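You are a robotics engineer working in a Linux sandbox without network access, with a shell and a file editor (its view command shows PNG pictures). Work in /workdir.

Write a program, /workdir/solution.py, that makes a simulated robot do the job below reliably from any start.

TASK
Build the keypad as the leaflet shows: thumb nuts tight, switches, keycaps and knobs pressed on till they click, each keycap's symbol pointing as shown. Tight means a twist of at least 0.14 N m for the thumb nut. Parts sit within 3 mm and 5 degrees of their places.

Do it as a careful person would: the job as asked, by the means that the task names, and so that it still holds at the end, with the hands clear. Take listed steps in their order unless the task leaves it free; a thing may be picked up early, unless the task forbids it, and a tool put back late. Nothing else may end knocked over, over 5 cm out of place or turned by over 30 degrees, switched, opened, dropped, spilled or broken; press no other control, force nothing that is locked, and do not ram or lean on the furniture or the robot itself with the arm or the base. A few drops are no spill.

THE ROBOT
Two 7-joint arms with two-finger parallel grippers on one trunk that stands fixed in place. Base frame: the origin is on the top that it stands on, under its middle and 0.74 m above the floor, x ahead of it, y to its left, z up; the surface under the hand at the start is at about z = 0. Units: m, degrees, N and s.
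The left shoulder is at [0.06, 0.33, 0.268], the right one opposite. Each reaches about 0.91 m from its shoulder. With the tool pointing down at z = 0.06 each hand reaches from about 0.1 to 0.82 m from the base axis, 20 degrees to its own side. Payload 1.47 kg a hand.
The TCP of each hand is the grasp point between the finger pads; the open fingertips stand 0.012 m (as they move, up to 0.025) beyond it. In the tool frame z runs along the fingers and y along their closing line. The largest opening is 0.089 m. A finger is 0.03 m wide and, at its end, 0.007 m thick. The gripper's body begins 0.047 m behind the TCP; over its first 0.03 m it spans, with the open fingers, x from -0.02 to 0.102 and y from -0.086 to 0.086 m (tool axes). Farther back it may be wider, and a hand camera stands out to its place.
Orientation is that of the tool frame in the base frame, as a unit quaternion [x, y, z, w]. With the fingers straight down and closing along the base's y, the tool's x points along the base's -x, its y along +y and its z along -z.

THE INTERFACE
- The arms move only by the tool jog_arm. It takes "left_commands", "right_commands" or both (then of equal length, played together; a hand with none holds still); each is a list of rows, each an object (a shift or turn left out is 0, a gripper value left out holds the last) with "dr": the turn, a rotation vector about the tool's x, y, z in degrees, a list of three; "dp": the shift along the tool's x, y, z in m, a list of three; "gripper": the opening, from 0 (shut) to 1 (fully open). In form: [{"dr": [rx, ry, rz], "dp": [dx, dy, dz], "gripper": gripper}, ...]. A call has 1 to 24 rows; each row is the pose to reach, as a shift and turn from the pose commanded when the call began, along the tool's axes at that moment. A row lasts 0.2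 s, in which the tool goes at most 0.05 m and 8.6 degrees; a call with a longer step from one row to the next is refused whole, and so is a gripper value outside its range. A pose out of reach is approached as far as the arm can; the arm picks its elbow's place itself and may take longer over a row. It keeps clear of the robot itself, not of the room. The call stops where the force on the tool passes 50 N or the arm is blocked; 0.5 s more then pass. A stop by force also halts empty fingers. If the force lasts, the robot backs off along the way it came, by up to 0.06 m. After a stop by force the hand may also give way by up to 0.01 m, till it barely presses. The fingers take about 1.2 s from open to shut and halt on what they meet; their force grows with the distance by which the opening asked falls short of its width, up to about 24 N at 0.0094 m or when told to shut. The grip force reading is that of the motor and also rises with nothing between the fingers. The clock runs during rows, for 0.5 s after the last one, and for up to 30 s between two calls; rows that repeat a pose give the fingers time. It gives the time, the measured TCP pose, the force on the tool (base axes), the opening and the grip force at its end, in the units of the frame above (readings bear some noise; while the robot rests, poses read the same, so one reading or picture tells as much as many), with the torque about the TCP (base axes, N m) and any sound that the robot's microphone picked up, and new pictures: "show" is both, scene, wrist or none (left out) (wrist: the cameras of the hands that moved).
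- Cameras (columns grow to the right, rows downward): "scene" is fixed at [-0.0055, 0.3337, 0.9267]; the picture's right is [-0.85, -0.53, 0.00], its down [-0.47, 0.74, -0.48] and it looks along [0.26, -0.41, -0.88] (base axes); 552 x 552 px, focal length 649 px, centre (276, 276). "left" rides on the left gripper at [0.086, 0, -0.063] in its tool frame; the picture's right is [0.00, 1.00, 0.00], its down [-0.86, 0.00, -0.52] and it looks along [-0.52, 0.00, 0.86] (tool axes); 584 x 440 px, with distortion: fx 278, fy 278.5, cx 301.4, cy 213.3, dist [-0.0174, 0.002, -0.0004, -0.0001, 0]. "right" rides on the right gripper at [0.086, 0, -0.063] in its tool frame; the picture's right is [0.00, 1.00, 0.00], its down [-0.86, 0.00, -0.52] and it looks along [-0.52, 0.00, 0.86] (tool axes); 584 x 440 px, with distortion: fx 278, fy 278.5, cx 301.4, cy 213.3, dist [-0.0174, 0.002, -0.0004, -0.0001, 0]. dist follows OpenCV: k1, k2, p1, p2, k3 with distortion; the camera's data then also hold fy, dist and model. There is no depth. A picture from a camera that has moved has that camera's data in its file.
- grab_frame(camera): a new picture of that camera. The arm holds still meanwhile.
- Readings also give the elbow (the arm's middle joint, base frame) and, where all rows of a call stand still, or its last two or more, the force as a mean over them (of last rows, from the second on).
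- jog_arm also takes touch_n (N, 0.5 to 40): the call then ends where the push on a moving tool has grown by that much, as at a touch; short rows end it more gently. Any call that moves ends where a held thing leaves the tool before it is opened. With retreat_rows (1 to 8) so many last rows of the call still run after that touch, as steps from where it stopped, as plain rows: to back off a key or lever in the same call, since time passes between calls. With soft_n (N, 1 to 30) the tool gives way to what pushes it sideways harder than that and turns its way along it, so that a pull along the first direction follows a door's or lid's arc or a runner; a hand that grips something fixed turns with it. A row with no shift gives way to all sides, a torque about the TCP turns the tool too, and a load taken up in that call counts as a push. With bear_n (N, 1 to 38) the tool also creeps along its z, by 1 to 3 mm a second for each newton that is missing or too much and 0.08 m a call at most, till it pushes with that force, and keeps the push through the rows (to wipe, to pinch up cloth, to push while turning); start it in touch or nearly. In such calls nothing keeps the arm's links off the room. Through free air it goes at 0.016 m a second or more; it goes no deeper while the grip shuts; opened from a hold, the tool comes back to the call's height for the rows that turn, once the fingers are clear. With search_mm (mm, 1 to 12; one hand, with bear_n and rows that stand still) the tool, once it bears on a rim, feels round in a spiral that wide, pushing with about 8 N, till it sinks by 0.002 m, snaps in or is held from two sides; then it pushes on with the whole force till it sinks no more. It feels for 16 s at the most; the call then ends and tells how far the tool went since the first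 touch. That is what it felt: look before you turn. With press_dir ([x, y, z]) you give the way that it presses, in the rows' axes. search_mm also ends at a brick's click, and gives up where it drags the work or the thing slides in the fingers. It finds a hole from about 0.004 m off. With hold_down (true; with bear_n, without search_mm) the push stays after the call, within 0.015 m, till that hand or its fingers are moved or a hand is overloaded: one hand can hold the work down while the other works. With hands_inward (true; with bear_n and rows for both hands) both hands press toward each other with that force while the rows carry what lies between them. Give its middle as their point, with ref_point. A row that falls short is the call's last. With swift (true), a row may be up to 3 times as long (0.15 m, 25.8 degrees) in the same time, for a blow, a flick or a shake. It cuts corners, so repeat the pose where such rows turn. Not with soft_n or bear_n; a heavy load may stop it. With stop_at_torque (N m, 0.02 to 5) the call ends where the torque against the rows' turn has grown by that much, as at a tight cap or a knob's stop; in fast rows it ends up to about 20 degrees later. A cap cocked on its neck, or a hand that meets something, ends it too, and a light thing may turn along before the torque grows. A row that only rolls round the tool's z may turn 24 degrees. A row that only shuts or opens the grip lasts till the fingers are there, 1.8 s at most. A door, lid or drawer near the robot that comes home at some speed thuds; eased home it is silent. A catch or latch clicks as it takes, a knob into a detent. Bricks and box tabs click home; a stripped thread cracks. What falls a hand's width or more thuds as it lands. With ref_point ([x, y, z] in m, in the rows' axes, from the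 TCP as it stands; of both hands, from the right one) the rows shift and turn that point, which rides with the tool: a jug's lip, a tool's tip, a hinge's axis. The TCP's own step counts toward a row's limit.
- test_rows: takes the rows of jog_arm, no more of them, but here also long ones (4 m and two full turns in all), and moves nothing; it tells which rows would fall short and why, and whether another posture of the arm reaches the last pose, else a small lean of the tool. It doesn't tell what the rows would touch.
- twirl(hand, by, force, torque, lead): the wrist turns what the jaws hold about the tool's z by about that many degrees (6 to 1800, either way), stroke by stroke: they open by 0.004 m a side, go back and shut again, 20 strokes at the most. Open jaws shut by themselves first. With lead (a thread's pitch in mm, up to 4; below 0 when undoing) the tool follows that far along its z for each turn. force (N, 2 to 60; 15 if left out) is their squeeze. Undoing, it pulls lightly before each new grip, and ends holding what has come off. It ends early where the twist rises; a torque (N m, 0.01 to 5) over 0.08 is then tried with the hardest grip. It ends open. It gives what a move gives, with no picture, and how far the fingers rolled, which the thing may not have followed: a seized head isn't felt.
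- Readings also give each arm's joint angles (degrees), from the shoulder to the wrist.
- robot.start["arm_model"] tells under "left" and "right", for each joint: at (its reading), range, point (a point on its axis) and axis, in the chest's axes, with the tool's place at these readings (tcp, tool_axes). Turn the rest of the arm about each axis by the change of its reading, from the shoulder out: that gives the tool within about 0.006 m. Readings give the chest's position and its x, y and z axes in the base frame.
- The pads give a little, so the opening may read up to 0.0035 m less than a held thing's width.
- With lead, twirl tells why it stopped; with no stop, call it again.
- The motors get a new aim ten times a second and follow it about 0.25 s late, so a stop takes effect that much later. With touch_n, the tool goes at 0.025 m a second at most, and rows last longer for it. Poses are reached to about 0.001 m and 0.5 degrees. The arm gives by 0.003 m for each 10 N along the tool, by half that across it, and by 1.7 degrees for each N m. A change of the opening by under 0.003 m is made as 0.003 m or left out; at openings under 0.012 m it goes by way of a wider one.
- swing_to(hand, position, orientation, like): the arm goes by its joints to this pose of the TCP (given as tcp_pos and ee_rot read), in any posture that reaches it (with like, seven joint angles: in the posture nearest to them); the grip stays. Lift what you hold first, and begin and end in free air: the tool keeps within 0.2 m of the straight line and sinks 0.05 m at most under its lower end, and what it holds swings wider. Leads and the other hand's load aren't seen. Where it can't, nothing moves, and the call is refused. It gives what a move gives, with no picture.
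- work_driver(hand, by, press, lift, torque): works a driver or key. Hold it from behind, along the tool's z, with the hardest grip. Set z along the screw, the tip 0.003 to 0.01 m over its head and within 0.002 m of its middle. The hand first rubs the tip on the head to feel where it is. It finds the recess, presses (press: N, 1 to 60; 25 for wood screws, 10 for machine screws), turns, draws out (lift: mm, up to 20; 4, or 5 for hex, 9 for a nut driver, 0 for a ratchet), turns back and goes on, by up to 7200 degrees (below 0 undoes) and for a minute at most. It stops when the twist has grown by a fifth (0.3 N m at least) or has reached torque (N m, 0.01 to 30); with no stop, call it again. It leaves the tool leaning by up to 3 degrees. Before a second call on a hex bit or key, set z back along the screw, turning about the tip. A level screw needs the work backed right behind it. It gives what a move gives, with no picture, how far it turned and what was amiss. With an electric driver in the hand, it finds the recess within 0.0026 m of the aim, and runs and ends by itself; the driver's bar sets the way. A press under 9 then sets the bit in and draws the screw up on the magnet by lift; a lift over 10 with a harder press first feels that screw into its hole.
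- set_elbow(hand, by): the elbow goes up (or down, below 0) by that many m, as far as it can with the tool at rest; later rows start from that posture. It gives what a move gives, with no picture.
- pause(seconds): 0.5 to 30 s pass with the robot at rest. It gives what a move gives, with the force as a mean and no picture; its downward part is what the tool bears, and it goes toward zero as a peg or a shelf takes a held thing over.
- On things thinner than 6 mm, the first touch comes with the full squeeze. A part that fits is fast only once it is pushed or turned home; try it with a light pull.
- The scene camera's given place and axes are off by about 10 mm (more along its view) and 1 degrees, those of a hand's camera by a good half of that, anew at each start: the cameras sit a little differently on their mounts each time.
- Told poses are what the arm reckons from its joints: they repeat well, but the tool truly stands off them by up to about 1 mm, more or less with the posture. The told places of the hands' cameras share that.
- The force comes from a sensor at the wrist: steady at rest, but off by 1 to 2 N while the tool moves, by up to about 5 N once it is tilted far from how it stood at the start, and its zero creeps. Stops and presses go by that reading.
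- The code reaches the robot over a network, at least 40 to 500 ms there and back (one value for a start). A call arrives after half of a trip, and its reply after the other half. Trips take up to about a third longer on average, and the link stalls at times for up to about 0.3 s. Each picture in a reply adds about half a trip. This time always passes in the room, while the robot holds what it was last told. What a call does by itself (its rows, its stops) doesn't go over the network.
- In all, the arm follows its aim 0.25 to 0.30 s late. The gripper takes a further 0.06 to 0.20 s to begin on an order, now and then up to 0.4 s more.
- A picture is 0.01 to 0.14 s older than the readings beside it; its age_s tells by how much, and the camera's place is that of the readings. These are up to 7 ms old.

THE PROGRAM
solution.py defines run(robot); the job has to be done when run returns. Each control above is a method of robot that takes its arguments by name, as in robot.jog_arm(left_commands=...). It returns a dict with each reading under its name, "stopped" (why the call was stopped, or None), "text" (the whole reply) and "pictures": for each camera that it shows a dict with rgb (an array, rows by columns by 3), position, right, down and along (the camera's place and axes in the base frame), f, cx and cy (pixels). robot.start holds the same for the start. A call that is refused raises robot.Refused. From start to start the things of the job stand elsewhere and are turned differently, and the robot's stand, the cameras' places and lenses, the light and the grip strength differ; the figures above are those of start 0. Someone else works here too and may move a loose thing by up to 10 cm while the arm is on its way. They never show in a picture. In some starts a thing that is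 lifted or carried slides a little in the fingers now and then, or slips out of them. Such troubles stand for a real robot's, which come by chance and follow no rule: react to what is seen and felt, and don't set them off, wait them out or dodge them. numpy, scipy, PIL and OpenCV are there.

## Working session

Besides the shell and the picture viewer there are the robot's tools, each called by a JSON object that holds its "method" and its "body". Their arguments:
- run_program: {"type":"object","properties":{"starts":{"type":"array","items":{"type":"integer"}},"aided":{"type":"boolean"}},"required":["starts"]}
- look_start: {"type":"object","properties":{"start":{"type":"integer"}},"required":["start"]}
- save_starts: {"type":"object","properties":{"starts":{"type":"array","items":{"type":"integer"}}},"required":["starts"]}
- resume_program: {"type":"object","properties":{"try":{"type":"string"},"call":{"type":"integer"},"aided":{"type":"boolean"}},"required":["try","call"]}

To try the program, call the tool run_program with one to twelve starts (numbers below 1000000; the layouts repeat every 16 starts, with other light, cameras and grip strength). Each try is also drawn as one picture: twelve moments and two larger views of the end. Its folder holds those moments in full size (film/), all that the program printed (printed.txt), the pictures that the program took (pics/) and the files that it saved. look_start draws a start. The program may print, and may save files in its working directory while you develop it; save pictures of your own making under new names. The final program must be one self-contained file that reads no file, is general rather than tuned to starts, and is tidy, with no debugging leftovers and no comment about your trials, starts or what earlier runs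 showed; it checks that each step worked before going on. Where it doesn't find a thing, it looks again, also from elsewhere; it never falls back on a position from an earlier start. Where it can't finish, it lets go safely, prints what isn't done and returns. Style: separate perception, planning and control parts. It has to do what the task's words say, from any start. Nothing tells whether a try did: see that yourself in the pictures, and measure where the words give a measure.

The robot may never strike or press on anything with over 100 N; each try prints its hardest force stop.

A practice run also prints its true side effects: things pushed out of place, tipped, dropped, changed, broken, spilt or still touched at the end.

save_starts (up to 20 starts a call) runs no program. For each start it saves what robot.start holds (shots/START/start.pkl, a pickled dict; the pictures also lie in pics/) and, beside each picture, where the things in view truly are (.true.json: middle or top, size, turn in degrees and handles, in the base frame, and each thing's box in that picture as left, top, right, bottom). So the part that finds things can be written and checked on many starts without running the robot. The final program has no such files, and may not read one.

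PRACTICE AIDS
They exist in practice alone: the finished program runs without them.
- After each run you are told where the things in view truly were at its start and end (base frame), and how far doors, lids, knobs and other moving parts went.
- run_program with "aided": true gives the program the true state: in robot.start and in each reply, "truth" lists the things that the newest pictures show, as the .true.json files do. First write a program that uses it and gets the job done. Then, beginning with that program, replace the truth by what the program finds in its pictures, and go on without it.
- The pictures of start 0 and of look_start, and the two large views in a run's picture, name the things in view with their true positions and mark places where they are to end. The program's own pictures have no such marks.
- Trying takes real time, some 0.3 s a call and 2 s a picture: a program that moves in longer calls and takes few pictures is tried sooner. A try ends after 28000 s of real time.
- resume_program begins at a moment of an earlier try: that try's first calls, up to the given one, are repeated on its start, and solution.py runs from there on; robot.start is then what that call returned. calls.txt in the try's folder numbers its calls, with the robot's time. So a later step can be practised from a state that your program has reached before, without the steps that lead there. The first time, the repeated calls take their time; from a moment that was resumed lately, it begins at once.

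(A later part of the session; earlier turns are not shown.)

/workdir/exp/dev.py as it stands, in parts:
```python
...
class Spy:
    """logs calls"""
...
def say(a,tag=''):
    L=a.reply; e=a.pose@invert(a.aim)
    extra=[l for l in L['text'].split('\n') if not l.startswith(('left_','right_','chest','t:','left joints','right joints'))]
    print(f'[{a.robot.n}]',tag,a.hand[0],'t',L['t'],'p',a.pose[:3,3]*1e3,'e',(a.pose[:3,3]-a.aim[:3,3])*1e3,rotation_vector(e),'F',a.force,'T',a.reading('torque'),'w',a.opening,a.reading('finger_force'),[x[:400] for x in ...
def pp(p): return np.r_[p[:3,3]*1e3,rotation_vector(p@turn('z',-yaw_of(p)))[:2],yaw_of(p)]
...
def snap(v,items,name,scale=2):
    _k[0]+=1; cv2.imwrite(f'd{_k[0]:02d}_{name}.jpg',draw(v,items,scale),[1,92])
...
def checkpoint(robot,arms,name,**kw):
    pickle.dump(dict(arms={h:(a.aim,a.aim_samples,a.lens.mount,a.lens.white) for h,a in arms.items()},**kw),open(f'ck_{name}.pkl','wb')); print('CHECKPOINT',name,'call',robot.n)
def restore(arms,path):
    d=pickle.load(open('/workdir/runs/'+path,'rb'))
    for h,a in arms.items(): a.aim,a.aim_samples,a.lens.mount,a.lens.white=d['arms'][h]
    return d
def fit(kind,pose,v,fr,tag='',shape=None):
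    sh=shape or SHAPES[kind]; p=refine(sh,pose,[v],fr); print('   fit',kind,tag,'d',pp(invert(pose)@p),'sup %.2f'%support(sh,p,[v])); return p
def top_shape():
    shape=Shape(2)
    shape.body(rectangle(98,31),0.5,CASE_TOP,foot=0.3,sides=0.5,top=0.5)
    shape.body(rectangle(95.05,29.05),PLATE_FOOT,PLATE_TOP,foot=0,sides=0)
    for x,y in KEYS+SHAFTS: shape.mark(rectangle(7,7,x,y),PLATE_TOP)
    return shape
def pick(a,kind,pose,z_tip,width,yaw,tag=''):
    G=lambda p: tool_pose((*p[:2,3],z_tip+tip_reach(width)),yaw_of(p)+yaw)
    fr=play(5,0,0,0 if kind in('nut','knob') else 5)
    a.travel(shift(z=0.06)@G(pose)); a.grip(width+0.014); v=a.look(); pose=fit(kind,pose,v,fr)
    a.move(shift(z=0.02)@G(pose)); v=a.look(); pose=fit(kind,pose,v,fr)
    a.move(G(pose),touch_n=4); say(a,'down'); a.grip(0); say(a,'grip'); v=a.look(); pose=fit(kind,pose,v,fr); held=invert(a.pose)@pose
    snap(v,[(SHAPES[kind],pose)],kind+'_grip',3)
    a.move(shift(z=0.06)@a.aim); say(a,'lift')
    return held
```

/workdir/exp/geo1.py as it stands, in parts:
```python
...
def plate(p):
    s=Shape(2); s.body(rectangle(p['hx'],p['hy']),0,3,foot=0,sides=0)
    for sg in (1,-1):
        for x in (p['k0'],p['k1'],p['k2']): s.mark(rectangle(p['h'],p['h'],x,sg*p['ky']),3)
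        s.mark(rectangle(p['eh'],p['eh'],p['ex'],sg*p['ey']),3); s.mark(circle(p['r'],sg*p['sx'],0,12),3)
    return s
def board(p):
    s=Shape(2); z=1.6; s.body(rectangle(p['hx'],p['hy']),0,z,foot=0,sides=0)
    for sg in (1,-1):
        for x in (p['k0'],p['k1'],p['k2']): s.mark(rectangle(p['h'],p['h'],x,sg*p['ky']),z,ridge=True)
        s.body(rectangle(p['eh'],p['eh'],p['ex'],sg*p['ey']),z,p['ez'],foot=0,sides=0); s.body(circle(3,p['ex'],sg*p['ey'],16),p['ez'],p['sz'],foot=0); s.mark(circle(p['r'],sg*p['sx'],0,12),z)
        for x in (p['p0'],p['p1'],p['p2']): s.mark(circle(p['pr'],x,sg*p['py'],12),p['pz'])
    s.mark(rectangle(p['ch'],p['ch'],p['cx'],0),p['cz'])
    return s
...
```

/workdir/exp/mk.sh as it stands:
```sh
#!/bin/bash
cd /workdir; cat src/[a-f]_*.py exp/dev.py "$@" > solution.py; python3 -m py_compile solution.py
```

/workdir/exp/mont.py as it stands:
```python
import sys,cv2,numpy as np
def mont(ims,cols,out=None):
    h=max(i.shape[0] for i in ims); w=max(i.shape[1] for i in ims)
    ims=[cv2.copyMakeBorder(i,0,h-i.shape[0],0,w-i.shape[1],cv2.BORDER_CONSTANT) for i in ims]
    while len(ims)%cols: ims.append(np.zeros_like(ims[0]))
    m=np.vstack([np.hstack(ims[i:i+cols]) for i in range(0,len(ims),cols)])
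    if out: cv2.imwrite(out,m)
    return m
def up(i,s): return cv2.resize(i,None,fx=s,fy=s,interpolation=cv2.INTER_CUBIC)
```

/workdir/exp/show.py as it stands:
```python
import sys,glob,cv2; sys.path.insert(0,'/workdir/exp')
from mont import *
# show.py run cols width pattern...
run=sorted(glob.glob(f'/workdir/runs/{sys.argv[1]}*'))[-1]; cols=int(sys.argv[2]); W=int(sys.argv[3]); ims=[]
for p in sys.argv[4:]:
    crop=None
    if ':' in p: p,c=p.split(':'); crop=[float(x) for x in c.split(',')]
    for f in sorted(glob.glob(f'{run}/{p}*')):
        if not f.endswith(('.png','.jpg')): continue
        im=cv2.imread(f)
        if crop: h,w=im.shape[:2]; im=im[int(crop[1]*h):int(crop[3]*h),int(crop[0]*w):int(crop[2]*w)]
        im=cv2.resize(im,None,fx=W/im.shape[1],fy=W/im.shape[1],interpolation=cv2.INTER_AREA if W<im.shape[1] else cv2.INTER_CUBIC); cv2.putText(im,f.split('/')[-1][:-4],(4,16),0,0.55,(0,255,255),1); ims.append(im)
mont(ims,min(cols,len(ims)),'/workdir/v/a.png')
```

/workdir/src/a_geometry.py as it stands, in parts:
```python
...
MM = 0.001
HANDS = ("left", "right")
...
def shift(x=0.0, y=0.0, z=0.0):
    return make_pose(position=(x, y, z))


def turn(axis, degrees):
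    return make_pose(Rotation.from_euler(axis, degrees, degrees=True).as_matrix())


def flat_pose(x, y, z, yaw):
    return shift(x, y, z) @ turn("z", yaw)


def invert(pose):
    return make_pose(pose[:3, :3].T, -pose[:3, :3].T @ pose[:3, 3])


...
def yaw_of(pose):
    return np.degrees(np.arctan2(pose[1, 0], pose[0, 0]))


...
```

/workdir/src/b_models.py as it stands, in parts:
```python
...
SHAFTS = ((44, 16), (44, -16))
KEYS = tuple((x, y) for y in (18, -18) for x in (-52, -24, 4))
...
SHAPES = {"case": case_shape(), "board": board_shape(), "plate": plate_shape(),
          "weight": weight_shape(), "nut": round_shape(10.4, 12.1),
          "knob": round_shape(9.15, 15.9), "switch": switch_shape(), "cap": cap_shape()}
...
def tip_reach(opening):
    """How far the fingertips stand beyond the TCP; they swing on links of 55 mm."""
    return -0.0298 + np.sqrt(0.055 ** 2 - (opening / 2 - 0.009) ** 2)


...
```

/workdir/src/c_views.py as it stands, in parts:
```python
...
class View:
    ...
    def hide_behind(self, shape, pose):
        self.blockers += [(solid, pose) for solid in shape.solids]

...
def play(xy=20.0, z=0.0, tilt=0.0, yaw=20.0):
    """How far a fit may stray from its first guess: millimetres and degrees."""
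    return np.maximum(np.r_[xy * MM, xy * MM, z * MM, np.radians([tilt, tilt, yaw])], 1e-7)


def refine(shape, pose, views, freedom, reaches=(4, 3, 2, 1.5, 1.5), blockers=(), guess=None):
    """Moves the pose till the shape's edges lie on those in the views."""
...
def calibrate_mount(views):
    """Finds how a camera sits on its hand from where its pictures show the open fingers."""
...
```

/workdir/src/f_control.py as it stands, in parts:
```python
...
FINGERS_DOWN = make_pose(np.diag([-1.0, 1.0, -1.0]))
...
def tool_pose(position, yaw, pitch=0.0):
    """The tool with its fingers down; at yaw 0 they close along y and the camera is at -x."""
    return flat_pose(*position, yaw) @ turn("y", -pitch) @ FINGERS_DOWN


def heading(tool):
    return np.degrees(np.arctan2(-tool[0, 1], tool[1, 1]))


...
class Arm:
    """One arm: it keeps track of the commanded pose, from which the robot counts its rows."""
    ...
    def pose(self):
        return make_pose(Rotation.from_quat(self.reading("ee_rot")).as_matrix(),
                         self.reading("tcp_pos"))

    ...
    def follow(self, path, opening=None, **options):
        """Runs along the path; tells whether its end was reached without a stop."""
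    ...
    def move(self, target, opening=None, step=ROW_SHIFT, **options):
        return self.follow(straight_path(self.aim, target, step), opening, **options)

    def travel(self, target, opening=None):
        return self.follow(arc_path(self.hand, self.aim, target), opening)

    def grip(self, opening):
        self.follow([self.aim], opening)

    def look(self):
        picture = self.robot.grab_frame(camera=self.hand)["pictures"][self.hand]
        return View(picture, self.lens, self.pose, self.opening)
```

View /workdir/v/a.png

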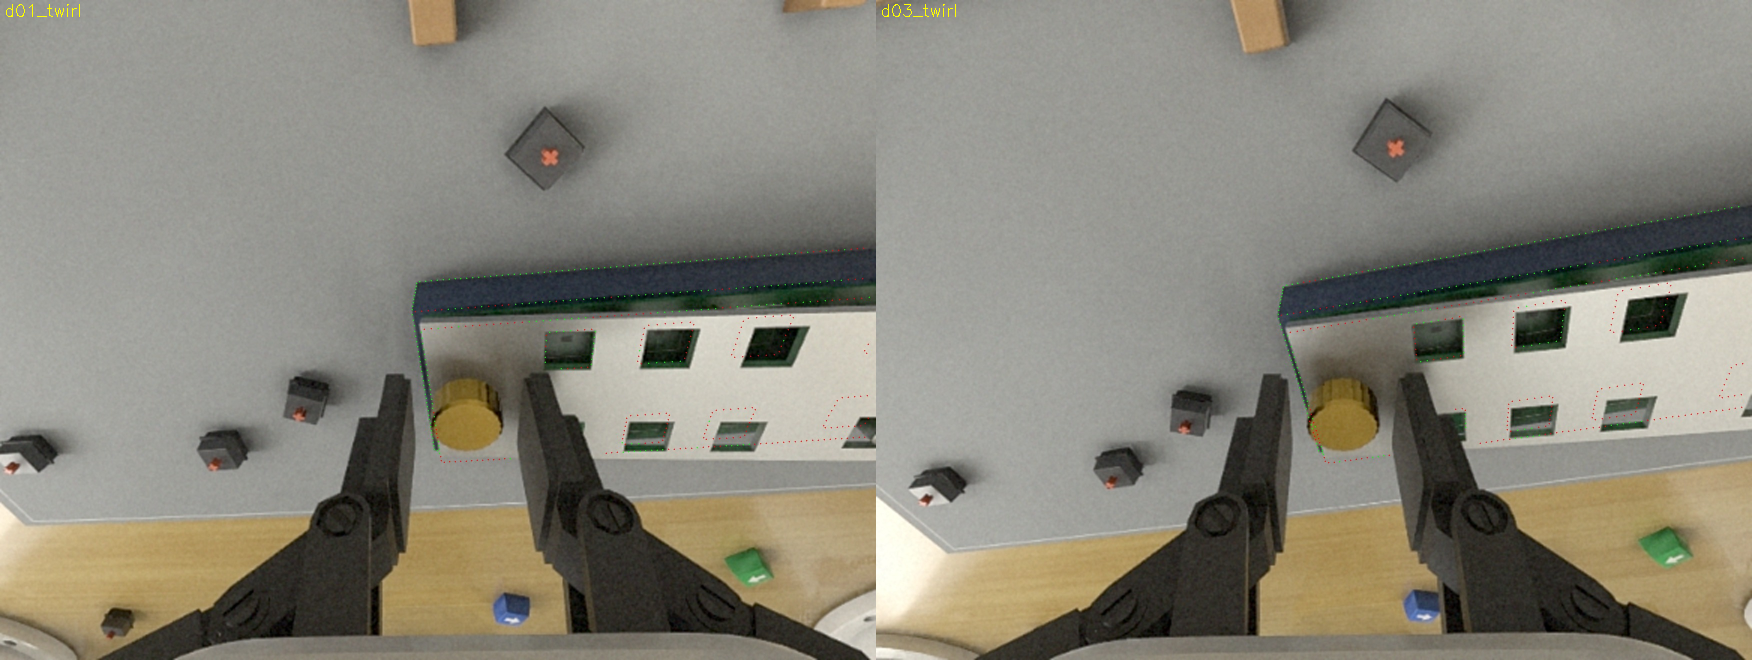

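```bash
cd /workdir
python3 - <<'E'
s=open('/workdir/exp/dev.py').read()
s=s.replace("def pick(a,kind,pose,z_tip,width,yaw,tag=''):\n    G=lambda p: tool_pose((*p[:2,3],z_tip+tip_reach(width)),yaw_of(p)+yaw)",
"def pick(a,kind,pose,z_tip,width,yaw,pitch=0,zc=0.008):\n    s_,c_=abs(np.sin(np.radians(pitch))),np.cos(np.radians(pitch)); d=(zc-z_tip-0.015*s_)/c_\n    G=lambda p: tool_pose((*p[:2,3],zc),yaw_of(p)+yaw,pitch)@shift(z=d-tip_reach(width))")
open('/workdir/exp/dev.py','w').write(s)
E
cat > exp/m6.py <<'E'
def run(robot):
    robot=Spy(robot); arms={h:Arm(robot,h) for h in HANDS}; a=arms['left']; r=arms['right']
    case=restore(arms,'012_start10/ck_nut_on.pkl')['case']; TOP=top_shape()
    def tr(): print('  T',[(t['name'][-5:],t['centre'],t['yaw'],t['tilt'],t['foot_top_z']) for t in robot.truth if 'nut' in t['name'] or 'case' in t['name'] or 'plate' in t['name']])
    def twirl(a,by,**kw):
        a.reply=robot.twirl(hand=a.hand,by=by,lead=0.8,**kw); a.aim,a.aim_samples=a.pose,1; say(a,'twirl'); print('heading',heading(a.pose)); tr()
    def measure(a,x):
        nonlocal case
        v=a.look(); case=refine(TOP,case,[v],play(5,0,0,3),(8,6,4)); case=fit('top',case,v,play(3,0,0,3),shape=TOP); n=fit('nut',case@shift(x,0,0.028),v,play(0.3,5,0,0)); print('nut z',pp(invert(case)@n)); snap(v,[(TOP,case),(SHAPES['nut'],n)],'nut',3)
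    print('heading',heading(a.pose))
    twirl(a,1440,force=15); measure(a,-0.084)
    a.move(shift(z=0.1)@a.aim); a.travel(tool_pose((0.3,0.4,0.25),120))
    V=[]
    for p,yaw in [((0.36,-0.25,0.22),-30),((0.24,-0.14,0.22),-100),((0.22,-0.22,0.24),180)]:
        r.travel(tool_pose(p,yaw)); V.append(r.look())
    print('cal',calibrate_mount(V))
    held=pick(r,'nut',flat_pose(0.219,-0.315,0,180),0.001,0.021,0,15,0.009); a=r
    goal=lambda z: case@shift(0.084,0,z)@turn('z',-90)@invert(held)
    a.travel(goal(0.07)); a.move(goal(0.041)); v=a.look(); held=invert(a.pose)@fit('nut',a.pose@held,v,play(3,0,0,0))
    v.hide_behind(SHAPES['nut'],a.pose@held); case=fit('top',case,v,play(3,1,0,2),shape=TOP); snap(v,[(TOP,case)],'hover',3)
    a.move(goal(0.026),step=0.002,touch_n=3); say(a,'touch'); print('part',pp(invert(case)@a.pose@held))
    a.grip(0.032); a.move(shift(z=0.02)@a.aim); tr()
    G=lambda x,z: case@shift(x,0,z+tip_reach(0.022))@turn('z',-90)@FINGERS_DOWN
    a.move(G(0.084,0.05)); measure(a,0.084); a.move(G(0.084,0.034)); say(a,'regrip')
    twirl(a,1440,force=15); measure(a,0.084)
    checkpoint(robot,arms,'loose',case=case)
    twirl(a,1000,force=15); measure(a,0.084)
    a.move(shift(z=0.04)@a.aim); a.travel(G(-0.084,0.07)); measure(a,-0.084); a.move(G(-0.084,0.030))
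    twirl(a,1000,force=15); measure(a,-0.084)
    twirl(a,1000,force=15,torque=0.2); measure(a,-0.084)
    a.move(shift(z=0.04)@a.aim); a.travel(G(0.084,0.07)); measure(a,0.084); a.move(G(0.084,0.029))
    twirl(a,1000,force=15,torque=0.2); measure(a,0.084)
    a.move(shift(z=0.04)@a.aim); a.travel(G(-0.084,0.07)); measure(a,-0.084); a.move(G(-0.084,0.029))
    twirl(a,1000,force=15,torque=0.2); measure(a,-0.084)
    checkpoint(robot,arms,'tight',case=case)
E
exp/mk.sh exp/m6.py; sed -n 86,90p runs/012_start10/calls.txt
```

```text
86 103.0 s grab_frame
87 105.0 s jog_arm
88 105.0 s grab_frame
89 155.1 s twirl
90 155.2 s grab_frame
```

{"method": "resume_program", "body": {"try": "012_start10", "call": 88, "aided": true}}

```text
start 10: the program ran to its end; ended at 302 s after 52 calls; force stops 0; side effects: none; picture: runs/014_start10/film.png
truly, at the start (base frame, m): keypad case middle [0.304, -0.13, 0.017], turned -89.0 degrees; brass weight middle [0.341, 0.097, 0.005], turned 5.0 degrees; circuit board middle [0.161, 0.061, 0.01], turned -126.0 degrees; switch plate middle [0.435, -0.205, 0.016], turned -90.0 degrees; thumb nut middle [0.219, -0.315, 0.007], turned -77.0 degrees; thumb nut middle [0.197, -0.084, 0.007], turned -128.0 degrees; key switch middle [0.306, -0.304, 0.008], turned -48.0 degrees; key switch middle [0.374, -0.072, 0.008], turned -44.0 degrees; key switch middle [0.264, 0.062, 0.008], turned -88.0 degrees; key switch middle [0.29, 0.018, 0.008], turned -114.0 degrees; key switch middle [0.104, 0.198, 0.008], turned 161.0 degrees; key switch middle [0.267, 0.152, 0.008], turned 1.0 degrees; red keycap middle [0.433, -0.404, 0.006], turned 35.0 degrees; green keycap middle [0.145, -0.195, 0.006], turned 129.0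 degrees; yellow keycap middle [0.358, -0.34, 0.006], turned -61.0 degrees; white keycap middle [0.199, -0.406, 0.006], turned 21.0 degrees
truly, at the end (base frame, m): keypad case middle [0.304, -0.131, 0.017], turned -90.0 degrees; circuit board middle [0.304, -0.131, 0.03], turned -90.0 degrees; switch plate middle [0.304, -0.13, 0.025], turned -90.0 degrees; thumb nut middle [0.339, -0.289, 0.007], turned -15.0 degrees; thumb nut middle [0.304, -0.047, 0.036], turned 116.0 degrees; key switch middle [0.306, -0.304, 0.008], turned -48.0 degrees; key switch middle [0.374, -0.072, 0.008], turned -44.0 degrees; key switch middle [0.264, 0.062, 0.008], turned -88.0 degrees; key switch middle [0.29, 0.018, 0.008], turned -114.0 degrees; key switch middle [0.104, 0.198, 0.008], turned 161.0 degrees; key switch middle [0.267, 0.152, 0.008], turned 1.0 degrees; red keycap middle [0.433, -0.404, 0.006], turned 35.0 degrees; green keycap middle [0.145, -0.195, 0.006], turned 129.0 degrees; yellow keycap middle [0.358, -0.34, 0.006], turned -61.0 degrees; white keycap middle [0.199, -0.406, 0.006], turned 21.0 degrees; purple keycap middle [0.366, -0.213, 0.006], turned -155.0 degrees
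6], 116.0, 0, [0.029, 0.042])]
   fit top  d [ 0.    0.01  0.    0.    0.   -0.01] sup 0.86
   fit nut  d [0.43 0.4  0.64 0.   0.   0.  ] sup 0.63
nut z [-83.57   0.4   28.64   0.     0.     0.  ]
[39] twirl r t 291.2 p [ 312.4 -183.6   95.3] e [0. 0. 0.] [0. 0. 0.] F [ 0.5  0.1 -0.3] T [-0.01, 0.04, 0.01] w 0.0 22.9 ['fingers rolled: 0.0', 'strokes: 0', 'stopped: the jaws are shut, and hold nothing']
heading -20.619196626404474
  T [(' case', [0.304, -0.131, 0.017], -90.0, 0, [0.0, 0.035]), ('plate', [0.304, -0.13, 0.025], -90.0, 0, [0.024, 0.027]), ('b nut', [0.339, -0.289, 0.007], -15.0, 0, [0.0, 0.013]), ('b nut', [0.304, -0.047, 0.036], 116.0, 0, [0.029, 0.042])]
   fit top  d [ 0.   -0.    0.    0.    0.   -0.02] sup 0.86
   fit nut  d [0.45 0.38 0.61 0.   0.   0.  ] sup 0.62
nut z [-83.55   0.38  28.61   0.     0.     0.  ]
   fit top  d [-0.   -0.01 -0.    0.    0.   -0.03] sup 0.87
   fit nut  d [-0.04  0.07  0.46 -0.   -0.    0.  ] sup 0.13
nut z [83.96  0.07 28.46 -0.   -0.    0.  ]
[45] twirl r t 296.3 p [ 312.6 -183.9  134.8] e [0. 0. 0.] [0. 0. 0.] F [0.4 0.1 0.1] T [-0.02, 0.05, 0.01] w 0.0 22.6 ['fingers rolled: 0.0', 'strokes: 0', 'stopped: the jaws are shut, and hold nothing']
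heading -21.562488227001797
  T [(' case', [0.304, -0.131, 0.017], -90.0, 0, [0.0, 0.035]), ('plate', [0.304, -0.13, 0.025], -90.0, 0, [0.024, 0.027]), ('b nut', [0.339, -0.289, 0.007], -15.0, 0, [0.0, 0.013]), ('b nut', [0.304, -0.047, 0.036], 116.0, 0, [0.029, 0.042])]
   fit top  d [-0.01 -0.   -0.    0.   -0.   -0.03] sup 0.87
   fit nut  d [-0.04  0.06  0.47 -0.   -0.    0.  ] sup 0.17
nut z [83.96  0.06 28.47 -0.   -0.    0.  ]
   fit top  d [-0.01 -0.   -0.    0.   -0.   -0.03] sup 0.87
   fit nut  d [ 0.2   0.07  1.16 -0.    0.    0.  ] sup 0.37
nut z [-83.8    0.07  29.16  -0.     0.     0.  ]
[51] twirl r t 301.5 p [ 312.6 -183.9  134.8] e [0. 0. 0.] [0. 0. 0.] F [ 0.5  0.1 -0.1] T [-0.02, 0.08, 0.0] w 0.0 22.7 ['fingers rolled: 0.0', 'strokes: 0', 'stopped: the jaws are shut, and hold nothing']
heading -21.562488227001797
  T [(' case', [0.304, -0.131, 0.017], -90.0, 0, [0.0, 0.035]), ('plate', [0.304, -0.13, 0.025], -90.0, 0, [0.024, 0.027]), ('b nut', [0.339, -0.289, 0.007], -15.0, 0, [0.0, 0.013]), ('b nut', [0.304, -0.047, 0.036], 116.0, 0, [0.029, 0.042])]
   fit top  d [-0.01 -0.   -0.    0.   -0.   -0.03] sup 0.87
   fit nut  d [ 0.06  0.06  1.08 -0.   -0.    0.  ] sup 0.37
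nut z [-83.94   0.06  29.08  -0.    -0.     0.  ]
CHECKPOINT tight call 52
```

```bash
cd /workdir && cat runs/014*/printed.txt | cut -c1-330
```

```text
heading 90.9724078318259
[1] twirl l t 167.3 p [303.8 -46.4  58.6] e [0. 0. 0.] [0. 0. 0.] F [-0.3 -0.1  0.3] T [0.01, -0.05, -0.01] w 0.0341 0.1 ['fingers rolled: 1020.0', 'strokes: 7']
heading -29.796488485104412
  T [(' case', [0.304, -0.13, 0.017], -90.0, 0, [0.0, 0.035]), ('plate', [0.304, -0.13, 0.025], -90.0, 0, [0.024, 0.027]), ('b nut', [0.219, -0.315, 0.007], -77.0, 0, [0.0, 0.013]), ('b nut', [0.304, -0.046, 0.036], 115.0, 0, [0.029, 0.042])]
   fit top  d [ 0.18  0.12 -0.    0.    0.   -0.13] sup 0.72
   fit nut  d [-0.24 -0.1   2.07  0.   -0.   -0.  ] sup 0.55
nut z [-84.24  -0.1   30.07   0.    -0.    -0.  ]
cal 0.9313912827454294
   fit nut  d [-0.33 -0.1   0.    0.   -0.   -0.  ] sup 0.58
   fit nut  d [-0.06  0.09  0.   -0.   -0.    0.  ] sup 0.48
[16] down r t 188.9 p [ 224.9 -315.4   28.9] e [ 0.08 -0.36 -0.27] [0.21 0.05 0.07] F [ 0.5 -0.1 -0.1] T [0.01, 0.07, 0.02] w 0.0347 0.0 []
[17] grip r t 190.3 p [ 224.8 -315.4   28.9] e [-0.01 -0.32 -0.23] [0.19 0.05 0.06] F [0.3 0.  0.1] T [0.0, 0.04, 0.01] w 0.022 28.1 []
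   fit nut  d [ 3.1   0.14 -0.   -0.    0.    0.  ] sup 0.59
[19] lift r t 191.5 p [ 224.9 -315.4   89.1] e [ 0.08 -0.28 -0.03] [0.16 0.04 0.06] F [ 0.4  0.1 -0.7] T [-0.01, 0.07, 0.02] w 0.022 27.7 []
   fit nut  d [ 0.1   0.13 -0.   -0.    0.   -0.  ] sup 0.67
   fit top  d [ 0.17 -0.24 -0.3   0.   -0.    0.02] sup 0.77
[23] touch r t 195.7 p [ 314.2 -214.    63.6] e [0. 0. 0.] [0. 0. 0.] F [ 0.3 -0.1  0.4] T [0.0, 0.06, 0.01] w 0.022 27.8 ["stopped in row 5 (right hand): the force on the tool changed by as much as was asked; the commanded pose now lies on the row's line, as far along as the tool got"]
part [ 83.98   0.82  34.93   0.    -0.17 -89.93]
  T [(' case', [0.304, -0.13, 0.017], -90.0, 0, [0.0, 0.035]), ('plate', [0.304, -0.13, 0.025], -90.0, 0, [0.024, 0.027]), ('b nut', [0.321, -0.215, 0.037], -89.0, 90, [0.023, 0.051]), ('b nut', [0.304, -0.046, 0.036], 115.0, 0, [0.029, 0.042])]
   fit top  d [-0.01  0.04  0.   -0.    0.    0.03] sup 0.84
   fit nut  d [-0.05 -0.    0.76 -0.   -0.    0.  ] sup 0.19
nut z [83.95 -0.   28.76 -0.   -0.    0.  ]
[28] regrip r t 199.8 p [ 305.3 -213.6   58.8] e [ 0.16  0.2  -0.1 ] [-0.09 -0.09 -0.2 ] F [ 0.4 -0.2 -0.2] T [0.04, 0.05, 0.01] w 0.0319 0.1 []
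[29] twirl r t 221.1 p [ 305.4 -214.    56.5] e [0. 0. 0.] [0. 0. 0.] F [ 0.6 -0.1  0.1] T [0.02, 0.05, 0.03] w 0.0043 26.2 ['fingers rolled: 170.0', 'strokes: 2', 'stopped: the grip shut on nothing']
heading -169.6733966408475
  T [(' case', [0.304, -0.13, 0.017], -90.0, 0, [0.0, 0.035]), ('plate', [0.304, -0.13, 0.025], -90.0, 0, [0.024, 0.027]), ('b nut', [0.339, -0.289, 0.007], -15.0, 0, [0.0, 0.013]), ('b nut', [0.304, -0.046, 0.036], 115.0, 0, [0.029, 0.042])]
   fit top  d [-0.    0.03  0.   -0.    0.   -0.06] sup 0.84
   fit nut  d [-0.   -0.    0.65  0.    0.   -0.  ] sup 0.06
nut z [84.   -0.   28.65  0.    0.   -0.  ]
CHECKPOINT loose call 30
[31] twirl r t 282.2 p [ 304.9 -214.9   55.1] e [0. 0. 0.] [0. 0. 0.] F [ 0.5  0.3 -0.2] T [-0.05, 0.05, 0.01] w 0.0127 0.1 ['fingers rolled: 881.0', 'strokes: 7']
heading 20.50781384106389
  T [(' case', [0.304, -0.131, 0.017], -90.0, 0, [0.0, 0.035]), ('plate', [0.304, -0.13, 0.025], -90.0, 0, [0.024, 0.027]), ('b nut', [0.339, -0.289, 0.007], -15.0, 0, [0.0, 0.013]), ('b nut', [0.304, -0.047, 0.036], 116.0, 0, [0.029, 0.042])]
   fit top  d [-0.03 -0.05  0.    0.    0.   -0.05] sup 0.83
   fit nut  d [-0.03 -0.01 -0.6   0.   -0.   -0.  ] sup 0.12
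nut z [83.97 -0.01 27.4   0.   -0.   -0.  ]
   fit top  d [ 0.   -0.    0.    0.   -0.   -0.01] sup 0.87
   fit nut  d [0.46 0.47 0.51 0.   0.   0.  ] sup 0.63
nut z [-83.54   0.47  28.51   0.     0.     0.  ]
[37] twirl r t 288.8 p [ 312.4 -183.6   95.3] e [0. 0. 0.] [0. 0. 0.] F [ 0.4  0.  -0.2] T [-0.01, 0.04, 0.01] w 0.0 23.0 ['fingers rolled: 0.0', 'strokes: 0', 'stopped: the jaws are shut, and hold nothing']
heading -20.619196626404474
  T [(' case', [0.304, -0.131, 0.017], -90.0, 0, [0.0, 0.035]), ('plate', [0.304, -0.13, 0.025], -90.0, 0, [0.024, 0.027]), ('b nut', [0.339, -0.289, 0.007], -15.0, 0, [0.0, 0.013]), ('b nut', [0.304, -0.047, 0.036], 116.0, 0, [0.029, 0.042])]
   fit top  d [ 0.    0.01  0.    0.    0.   -0.01] sup 0.86
   fit nut  d [0.43 0.4  0.64 0.   0.   0.  ] sup 0.63
nut z [-83.57   0.4   28.64   0.     0.     0.  ]
[39] twirl r t 291.2 p [ 312.4 -183.6   95.3] e [0. 0. 0.] [0. 0. 0.] F [ 0.5  0.1 -0.3] T [-0.01, 0.04, 0.01] w 0.0 22.9 ['fingers rolled: 0.0', 'strokes: 0', 'stopped: the jaws are shut, and hold nothing']
heading -20.619196626404474
  T [(' case', [0.304, -0.131, 0.017], -90.0, 0, [0.0, 0.035]), ('plate', [0.304, -0.13, 0.025], -90.0, 0, [0.024, 0.027]), ('b nut', [0.339, -0.289, 0.007], -15.0, 0, [0.0, 0.013]), ('b nut', [0.304, -0.047, 0.036], 116.0, 0, [0.029, 0.042])]
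   fit top  d [ 0.   -0.    0.    0.    0.   -0.02] sup 0.86
   fit nut  d [0.45 0.38 0.61 0.   0.   0.  ] sup 0.62
nut z [-83.55   0.38  28.61   0.     0.     0.  ]
   fit top  d [-0.   -0.01 -0.    0.    0.   -0.03] sup 0.87
   fit nut  d [-0.04  0.07  0.46 -0.   -0.    0.  ] sup 0.13
nut z [83.96  0.07 28.46 -0.   -0.    0.  ]
[45] twirl r t 296.3 p [ 312.6 -183.9  134.8] e [0. 0. 0.] [0. 0. 0.] F [0.4 0.1 0.1] T [-0.02, 0.05, 0.01] w 0.0 22.6 ['fingers rolled: 0.0', 'strokes: 0', 'stopped: the jaws are shut, and hold nothing']
heading -21.562488227001797
  T [(' case', [0.304, -0.131, 0.017], -90.0, 0, [0.0, 0.035]), ('plate', [0.304, -0.13, 0.025], -90.0, 0, [0.024, 0.027]), ('b nut', [0.339, -0.289, 0.007], -15.0, 0, [0.0, 0.013]), ('b nut', [0.304, -0.047, 0.036], 116.0, 0, [0.029, 0.042])]
   fit top  d [-0.01 -0.   -0.    0.   -0.   -0.03] sup 0.87
   fit nut  d [-0.04  0.06  0.47 -0.   -0.    0.  ] sup 0.17
nut z [83.96  0.06 28.47 -0.   -0.    0.  ]
   fit top  d [-0.01 -0.   -0.    0.   -0.   -0.03] sup 0.87
   fit nut  d [ 0.2   0.07  1.16 -0.    0.    0.  ] sup 0.37
nut z [-83.8    0.07  29.16  -0.     0.     0.  ]
[51] twirl r t 301.5 p [ 312.6 -183.9  134.8] e [0. 0. 0.] [0. 0. 0.] F [ 0.5  0.1 -0.1] T [-0.02, 0.08, 0.0] w 0.0 22.7 ['fingers rolled: 0.0', 'strokes: 0', 'stopped: the jaws are shut, and hold nothing']
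heading -21.562488227001797
  T [(' case', [0.304, -0.131, 0.017], -90.0, 0, [0.0, 0.035]), ('plate', [0.304, -0.13, 0.025], -90.0, 0, [0.024, 0.027]), ('b nut', [0.339, -0.289, 0.007], -15.0, 0, [0.0, 0.013]), ('b nut', [0.304, -0.047, 0.036], 116.0, 0, [0.029, 0.042])]
   fit top  d [-0.01 -0.   -0.    0.   -0.   -0.03] sup 0.87
   fit nut  d [ 0.06  0.06  1.08 -0.   -0.    0.  ] sup 0.37
nut z [-83.94   0.06  29.08  -0.    -0.     0.  ]
CHECKPOINT tight call 52
```

```bash
cd /workdir && python3 exp/show.py 014 3 584 d01:0.35,0.45,0.7,0.85 d02:0.35,0.45,0.7,0.85 d03:0.35,0.45,0.7,0.85
```

```text
(no output)
```

View /workdir/v/a.png

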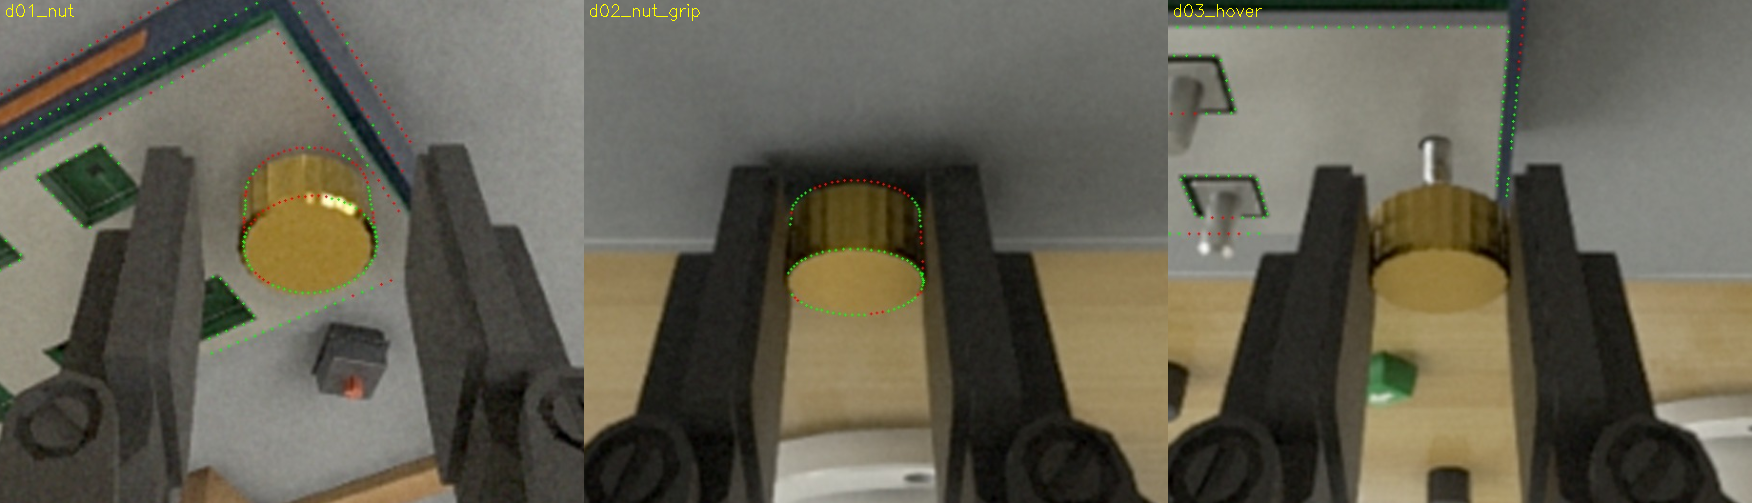

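```bash
cd /workdir && cat >> exp/dev.py <<'E'
VIEWLOG=[]
_look=Arm.look
def _logged_look(self):
    v=_look(self); v.index=len(VIEWLOG)
    pickle.dump(dict(pic=v.picture,hand=self.hand,tool=v.tool,opening=v.opening,mount=self.lens.mount,truth=self.robot.truth,n=self.robot.n),open(f'view{v.index:03d}.pkl','wb')); VIEWLOG.append(0)
    return v
Arm.look=_logged_look
def brief(a,tag=''):
    L=a.reply; extra=[l.replace("the force on the tool changed by as much as was asked; the commanded pose now lies on the row's line, as far along as the tool got",'touch') for l in L['text'].split('\n') if not l.startswith(('left_','right_','chest','t:','left joints','right joints'))]
    print(f'[{a.robot.n}]',tag,a.hand[0],'t',L['t'],'p',a.pose[:3,3]*1e3,'F',a.force,'w',a.opening,[x[:300] for x in extra])
E
cat > exp/m7.py <<'E'
def run(robot):
    robot=Spy(robot); arms={h:Arm(robot,h) for h in HANDS}; a=arms['left']
    case=restore(arms,'011_start10/ck_plate.pkl')['case']; TOP=top_shape()
    def tr(n): print('  T',[(t['centre'],t['yaw'],t['tilt'],t['foot_top_z']) for t in robot.truth if n in t['name'] and np.hypot(t['centre'][0]-.304,t['centre'][1]+.13)<0.07])
    def take(kind,pose,z_tip,width):
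        G=lambda p: tool_pose((*p[:2,3],z_tip+tip_reach(width)),yaw_of(p)); fr=play(5,0,0,0 if kind in('nut','knob') else 5)
        a.travel(shift(z=0.05)@G(pose)@shift(-0.07)); a.grip(width+0.012); v1=a.look(); pose=fit(kind,pose,v1,fr,'top')
        a.move(shift(z=0.02)@G(pose)); v=a.look(); pose=refine(SHAPES[kind],pose,[v1,v],fr+play(0,2,0,0)); print('   both',pp(pose))
        a.move(G(pose),touch_n=4); a.grip(0); brief(a,'grip'); v=a.look(); p2=fit(kind,pose,v,fr,'grip'); held=invert(a.pose)@p2
        a.move(shift(z=0.06)@a.aim); return held
    def put(kind,held,xy,z_seat,z_hover,off,name,bear=20):
        nonlocal case
        goal=lambda z: case@shift((xy[0]+off[0])*MM,(xy[1]+off[1])*MM,z)@invert(held)
        a.travel(goal(0.075)); a.move(goal(z_hover)); v=a.look(); fit(kind,a.pose@held,v,play(3,0,0,0 if kind=='knob' else 3),'hover')
        v.hide_behind(SHAPES[kind],a.pose@held); case=fit('top',case,v,play(3,1,0,2),shape=TOP)
        a.move(goal(z_seat-0.001),step=0.002,touch_n=3); brief(a,'touch'); print('part',pp(invert(case)@a.pose@held))
        a.follow([a.aim]*10,bear_n=bear,**({'search_mm':3} if any(off) else {})); a.aim=a.pose; brief(a,'bear'); print('part',pp(invert(case)@a.pose@held))
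        v=a.look(); fit(kind,a.pose@held,v,play(3,3,0,0),'pressed'); snap(v,[(SHAPES[kind],a.pose@held)],kind,3)
        a.grip(a.opening+0.008); brief(a,'open'); a.move(shift(z=0.05)@a.aim); v=a.look(); tr(name); case=fit('top',case,v,play(3,0,0,2),shape=TOP)
        p=fit(kind,case@shift(xy[0]*MM,xy[1]*MM,z_seat),v,play(0.3,4,0,0),'seated')
    for (x,y,yaw),xy,off in [((0.264,0.062,-88),KEYS[0],(0,0)),((0.29,0.018,-114),KEYS[1],(1.5,1)),((0.267,0.152,-89),KEYS[3],(0,0))]:
        put('switch',take('switch',flat_pose(x,y,0,yaw),0.0065,0.015),xy,0.022,0.034,off,'switch')
    checkpoint(robot,arms,'sw',case=case)
    put('purple',take('purple',flat_pose(0.366,-0.213,0,-155),0.002,0.018),KEYS[0],0.033,0.043,(0,0),'keycap')
    put('knob',take('knob',flat_pose(0.139,-0.117,0,-150),0.004,0.018),SHAFTS[0],0.028,0.045,(0,0),'knob')
    checkpoint(robot,arms,'kn',case=case)
E
exp/mk.sh exp/m7.py
```

```text
(no output)
```

{"method": "resume_program", "body": {"try": "011_start10", "call": 74, "aided": true}}

```text
start 10: the program ran to its end; ended at 189 s after 90 calls; force stops 0; side effects: none; picture: runs/015_start10/film.png
truly, at the start (base frame, m): keypad case middle [0.304, -0.13, 0.017], turned -89.0 degrees; brass weight middle [0.341, 0.097, 0.005], turned 5.0 degrees; circuit board middle [0.161, 0.061, 0.01], turned -126.0 degrees; switch plate middle [0.435, -0.205, 0.016], turned -90.0 degrees; thumb nut middle [0.219, -0.315, 0.007], turned -77.0 degrees; thumb nut middle [0.197, -0.084, 0.007], turned -128.0 degrees; key switch middle [0.306, -0.304, 0.008], turned -48.0 degrees; key switch middle [0.374, -0.072, 0.008], turned -44.0 degrees; key switch middle [0.264, 0.062, 0.008], turned -88.0 degrees; key switch middle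 [0.29, 0.018, 0.008], turned -114.0 degrees; key switch middle [0.104, 0.198, 0.008], turned 161.0 degrees; key switch middle [0.267, 0.152, 0.008], turned 1.0 degrees; red keycap middle [0.433, -0.404, 0.006], turned 35.0 degrees; green keycap middle [0.145, -0.195, 0.006], turned 129.0 degrees; yellow keycap middle [0.358, -0.34, 0.006], turned -61.0 degrees; white keycap middle [0.199, -0.406, 0.006], turned 21.0 degrees
truly, at the end (base frame, m): keypad case middle [0.304, -0.13, 0.017], turned -89.0 degrees; circuit board middle [0.304, -0.129, 0.03], turned -89.0 degrees; switch plate middle [0.304, -0.129, 0.025], turned -89.0 degrees; thumb nut middle [0.219, -0.315, 0.007], turned -77.0 degrees; thumb nut middle [0.197, -0.084, 0.007], turned -128.0 degrees; key switch middle [0.306, -0.304, 0.008], turned -48.0 degrees; key switch middle [0.374, -0.072, 0.008], turned -44.0 degrees; key switch middle [0.27, 0.069, 0.007], turned 160.0 degrees; key switch middle [0.322, -0.105, 0.03], turned -91.0 degrees; key switch middle [0.104, 0.198, 0.008], turned 161.0 degrees; key switch middle [0.286, -0.077, 0.03], turned 1.0 degrees; red keycap middle [0.433, -0.404, 0.006], turned 35.0 degrees; green keycap middle [0.145, -0.195, 0.006], turned 129.0 degrees; yellow keycap middle [0.358, -0.34, 0.006], turned -61.0 degrees; white keycap middle [0.199, -0.406, 0.006], turned 21.0 degrees; blue keycap middle [0.107, -0.061, 0.006], turned 154.0 degrees
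3.2] F [-6.8  5.1 20.7] w 0.0136 ['heard: snap']
part [-51.25 -18.09  21.56  -0.32   0.16   0.14]
   fit switch pressed d [ 1.82  0.03 -2.09  0.    0.   -0.  ] sup 0.67
[52] open l t 147.5 p [285.9 -77.9  53.3] F [-0.5  0.1  0.4] w 0.0217 []
  T [([0.304, -0.129, 0.025], -89.0, 0, [0.024, 0.027]), ([0.322, -0.105, 0.03], -91.0, 0, [0.022, 0.037]), ([0.286, -0.077, 0.03], 1.0, 0, [0.022, 0.037])]
   fit top  d [ 0.03 -0.34  0.   -0.   -0.    0.11] sup 0.72
   fit switch seated d [-0.06  0.2   0.39 -0.   -0.   -0.  ] sup 0.52
CHECKPOINT sw call 54
   fit purple top d [ 0.15 -0.52  0.    0.   -0.    0.06] sup 0.65
   both [ 365.72 -212.58    0.54   -0.      0.   -155.  ]
[61] grip l t 156.9 p [ 365.6 -212.6   27.6] F [-0.6  0.   0.4] w 0.0177 []
   fit purple grip d [-0.16  0.08  0.   -0.   -0.   -0.72] sup 0.59
   fit purple hover d [ 0.02  0.04 -0.    0.01 -0.    1.12] sup 0.61
   fit top  d [ 0.32 -0.15 -0.17  0.   -0.   -0.06] sup 0.73
[67] touch l t 163.5 p [321.4 -77.3  59.1] F [-0.3  0.1  0.2] w 0.0177 []
part [-51.71  18.17  32.09  -0.03  -0.22  -0.01]
[68] bear l t 166.1 p [322.9 -79.3  53.7] F [-2.9  2.8 19.5] w 0.0177 []
part [-49.73  19.76  26.69   0.21  -0.14  -0.01]
   fit purple pressed d [ 2.41  0.   -2.2  -0.   -0.    0.  ] sup 0.80
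[70] open l t 168.5 p [322.8 -79.3  54.1] F [-0.2  0.   0.2] w 0.0257 []
  T [([0.323, -0.079, 0.032], -88.0, 0, [0.027, 0.038])]
   fit top  d [ 0.11  1.09 -0.    0.   -0.   -0.07] sup 0.74
   fit purple seated d [-0.36  0.77 -0.14 -0.   -0.    0.  ] sup 0.56
   fit knob top d [ 0.05 -0.26  0.   -0.    0.   -0.  ] sup 0.69
   both [ 138.84 -116.7    -0.78    0.     -0.   -150.  ]
[79] grip l t 177.0 p [ 138.9 -116.6   29.2] F [-0.3 -0.2  0.6] w 0.0201 []
   fit knob grip d [-0.04 -0.26  0.   -0.    0.   -0.  ] sup 0.50
   fit knob hover d [-0.06 -0.23 -0.    0.    0.    0.  ] sup 0.52
   fit top  d [ 0.46 -0.44  0.02  0.   -0.    0.13] sup 0.85
[85] touch l t 183.5 p [ 322.  -173.5   66.6] F [-0.2 -0.4  0.5] w 0.0201 ['stopped in row 7 (left hand): touch']
part [44.22 16.33 36.66 -0.21 -0.09 -0.22]
[86] bear l t 186.1 p [ 321.4 -174.    56.7] F [-2.4  0.8  6.9] w 0.0192 []
part [44.88 15.72 26.76 -0.21 -0.41  0.02]
   fit knob pressed d [-4.1   0.07  5.66 -0.    0.    0.  ] sup 0.54
[88] open l t 187.9 p [ 321.4 -174.    56.6] F [-0.2 -0.2  0.4] w 0.0276 []
  T []
   fit top  d [-0.74 -0.21 -0.    0.    0.   -0.06] sup 0.82
   fit knob seated d [-0.17  0.11  0.98 -0.    0.   -0.  ] sup 0.48
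CHECKPOINT kn call 90
```

```bash
cd /workdir && cat runs/015*/printed.txt | cut -c1-400 | head -60
```

```text
   fit switch top d [ 0.04 -0.56  0.    0.   -0.   -0.11] sup 0.57
   both [263.47  62.13   0.75  -0.    -0.   -87.82]
[7] grip l t 95.9 p [263.2  62.3  32.1] F [-0.2 -0.1  0.1] w 0.0136 []
   fit switch grip d [ 0.55 -0.29 -0.   -0.    0.   -0.46] sup 0.71
   fit switch hover d [0. 0. 0. 0. 0. 0.] sup 0.00
   fit top  d [ 0.18  0.19 -0.2   0.   -0.    0.12] sup 0.85
[13] touch l t 101.7 p [321.5 -76.5  52.7] F [-0.4  0.2  0.2] w 0.0 []
part [-51.94  18.16  21.52  -0.16   0.     0.23]
[14] bear l t 104.4 p [321.6 -76.9  50.7] F [-5.5  5.2 18.1] w 0.0 []
part [-51.5   18.3   19.52  -0.08  -0.08   0.23]
   fit switch pressed d [0. 0. 0. 0. 0. 0.] sup 0.00
[16] open l t 106.8 p [322.  -76.8  51.6] F [1.  0.3 2.1] w 0.0081 []
  T [([0.303, -0.13, 0.025], -89.0, 0, [0.024, 0.027])]
   fit top  d [ 0.14 -0.56  0.    0.   -0.    0.09] sup 0.88
   fit switch seated d [ 0.03 -0.43  0.92  0.    0.   -0.  ] sup 0.41
   fit switch top d [ 0.28 -0.74  0.    0.   -0.   -0.76] sup 0.66
   both [ 289.25   18.1     0.2    -0.      0.   -113.58]
[25] grip l t 114.9 p [289.3  18.8  32.1] F [-0.3  0.   0.2] w 0.0136 []
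   fit switch grip d [-0.21 -0.2  -0.    0.   -0.    3.1 ] sup 0.45
   fit switch hover d [ 0.75 -0.17  0.    0.    0.   -1.71] sup 0.62
   fit top  d [ 0.3  -0.05  0.46  0.   -0.    0.04] sup 0.91
[31] touch l t 120.0 p [ 322.8 -106.3   58.8] F [-0.1  0.   0.7] w 0.0136 ['stopped in row 6 (left hand): touch']
part [-22.81  19.72  26.6   -0.     0.03  -0.13]
[32] bear l t 126.1 p [ 321.7 -103.6   53.9] F [-1.1  0.3  2.5] w 0.0136 ['the left tool went since the first touch: [-0.0012, 0.0028, -0.0048]', 'heard: snap', 'stopped in row 10 (left hand): it sank and bears again, or is held from two sides; the commanded pose is now the measured one']
part [-25.5   18.55  21.7   -0.25  -0.04   0.92]
   fit switch pressed d [-0.46 -0.1   0.9   0.   -0.   -0.  ] sup 0.64
[34] open l t 127.3 p [ 321.8 -103.6   53.8] F [-0.3  0.2  0.3] w 0.0217 []
  T [([0.304, -0.129, 0.025], -89.0, 0, [0.024, 0.027]), ([0.322, -0.105, 0.03], -91.0, 0, [0.022, 0.037])]
   fit top  d [-1.54  0.89 -0.    0.   -0.   -0.36] sup 0.84
   fit switch seated d [-0.07 -0.02  0.22  0.   -0.   -0.  ] sup 0.56
   fit switch top d [ 0.3  -0.27  0.    0.   -0.    1.33] sup 0.72
   both [266.75 151.68   0.07  -0.    -0.   -88.01]
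[43] grip l t 136.3 p [267.  151.3  31.6] F [-0.5  0.   0.3] w 0.0136 []
   fit switch grip d [ 0.09  0.2  -0.   -0.    0.   -0.29] sup 0.76
   fit switch hover d [ 0.04  0.    0.    0.    0.   -0.05] sup 0.62
   fit top  d [ 0.35  0.12 -0.19  0.    0.   -0.03] sup 0.74
[49] touch l t 142.6 p [285.8 -78.   54.6] F [-0.6 -0.2  1.4] w 0.0136 ['stopped in row 7 (left hand): touch']
part [-51.36 -18.11  22.96  -0.     0.16  -0.02]
[50] bear l t 145.2 p [286.  -78.1  53.2] F [-6.8  5.1 20.7] w 0.0136 ['heard: snap']
part [-51.25 -18.09  21.56  -0.32   0.16   0.14]
   fit switch pressed d [ 1.82  0.03 -2.09  0.    0.   -0.  ] sup 0.67
[52] open l t 147.5 p [285.9 -77.9  53.3] F [-0.5  0.1  0.4] w 0.0217 []
  T [([0.304, -0.129, 0.025], -89.0, 0, [0.024, 0.027]), ([0.322, -0.105, 0.03], -91.0, 0, [0.022, 0.037]), ([0.286, -0.077, 0.03], 1.0, 0, [0.022, 0.037])]
   fit top  d [ 0.03 -0.34  0.   -0.   -0.    0.11] sup 0.72
   fit switch seated d [-0.06  0.2   0.39 -0.   -0.   -0.  ] sup 0.52
CHECKPOINT sw call 54
   fit purple top d [ 0.15 -0.52  0.    0.   -0.    0.06] sup 0.65
   both [ 365.72 -212.58    0.54   -0.      0.   -155.  ]
[61] grip l t 156.9 p [ 365.6 -212.6   27.6] F [-0.6  0.   0.4] w 0.0177 []
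   fit purple grip d [-0.16  0.08  0.   -0.   -0.   -0.72] sup 0.59
   fit purple hover d [ 0.02  0.04 -0.    0.01 -0.    1.12] sup 0.61
   fit top  d [ 0.32 -0.15 -0.17  0.   -0.   -0.06] sup 0.73
[67] touch l t 163.5 p [321.4 -77.3  59.1] F [-0.3  0.1  0.2] w 0.0177 []
part [-51.71  18.17  32.09  -0.03  -0.22  -0.01]
[68] bear l t 166.1 p [322.9 -79.3  53.7] F [-2.9  2.8 19.5] w 0.0177 []
part [-49.73  19.76  26.69   0.21  -0.14  -0.01]
   fit purple pressed d [ 2.41  0.   -2.2  -0.   -0.    0.  ] sup 0.80
[70] open l t 168.5 p [322.8 -79.3  54.1] F [-0.2  0.   0.2] w 0.0257 []
  T [([0.323, -0.079, 0.032], -88.0, 0, [0.027, 0.038])]
   fit top  d [ 0.11  1.09 -0.    0.   -0.   -0.07] sup 0.74
```

```bash
cd /workdir && cat > exp/vw.py <<'E'
import sys,glob,cv2,pickle; sys.path.insert(0,'/workdir/exp')
from mont import *
# vw.py run cols scale crop idx...
run=sorted(glob.glob(f'/workdir/runs/{sys.argv[1]}*'))[-1]; cols=int(sys.argv[2]); S=float(sys.argv[3]); c=[int(x) for x in sys.argv[4].split(',')] if sys.argv[4]!='-' else [0,0,584,440]; ims=[]
idx=[]
for a in sys.argv[5:]:
    idx+=list(range(int(a.split('-')[0]),int(a.split('-')[1])+1)) if '-' in a else [int(a)]
for i in idx:
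    try: d=pickle.load(open(f'{run}/view{i:03d}.pkl','rb'))
    except FileNotFoundError: continue
    im=d['pic']['rgb'] if 'rgb' in d['pic'] else cv2.imdecode(d['png'],1)
    im=(255*(im[c[1]:c[3],c[0]:c[2],::-1]/255.)**0.7).astype(np.uint8); im=cv2.resize(im,None,fx=S,fy=S,interpolation=cv2.INTER_CUBIC if S>=1 else cv2.INTER_AREA); cv2.putText(im,f"{i} n{d['n']}",(4,16),0,0.55,(0,255,255),1); ims.append(im)
mont(ims,min(cols,len(ims)),'/workdir/v/a.png')
E
python3 exp/vw.py 015 4 3 230,210,380,360 2 3 8 14 15 16 20 21 26 27 28 29
```

```text
(no output)
```

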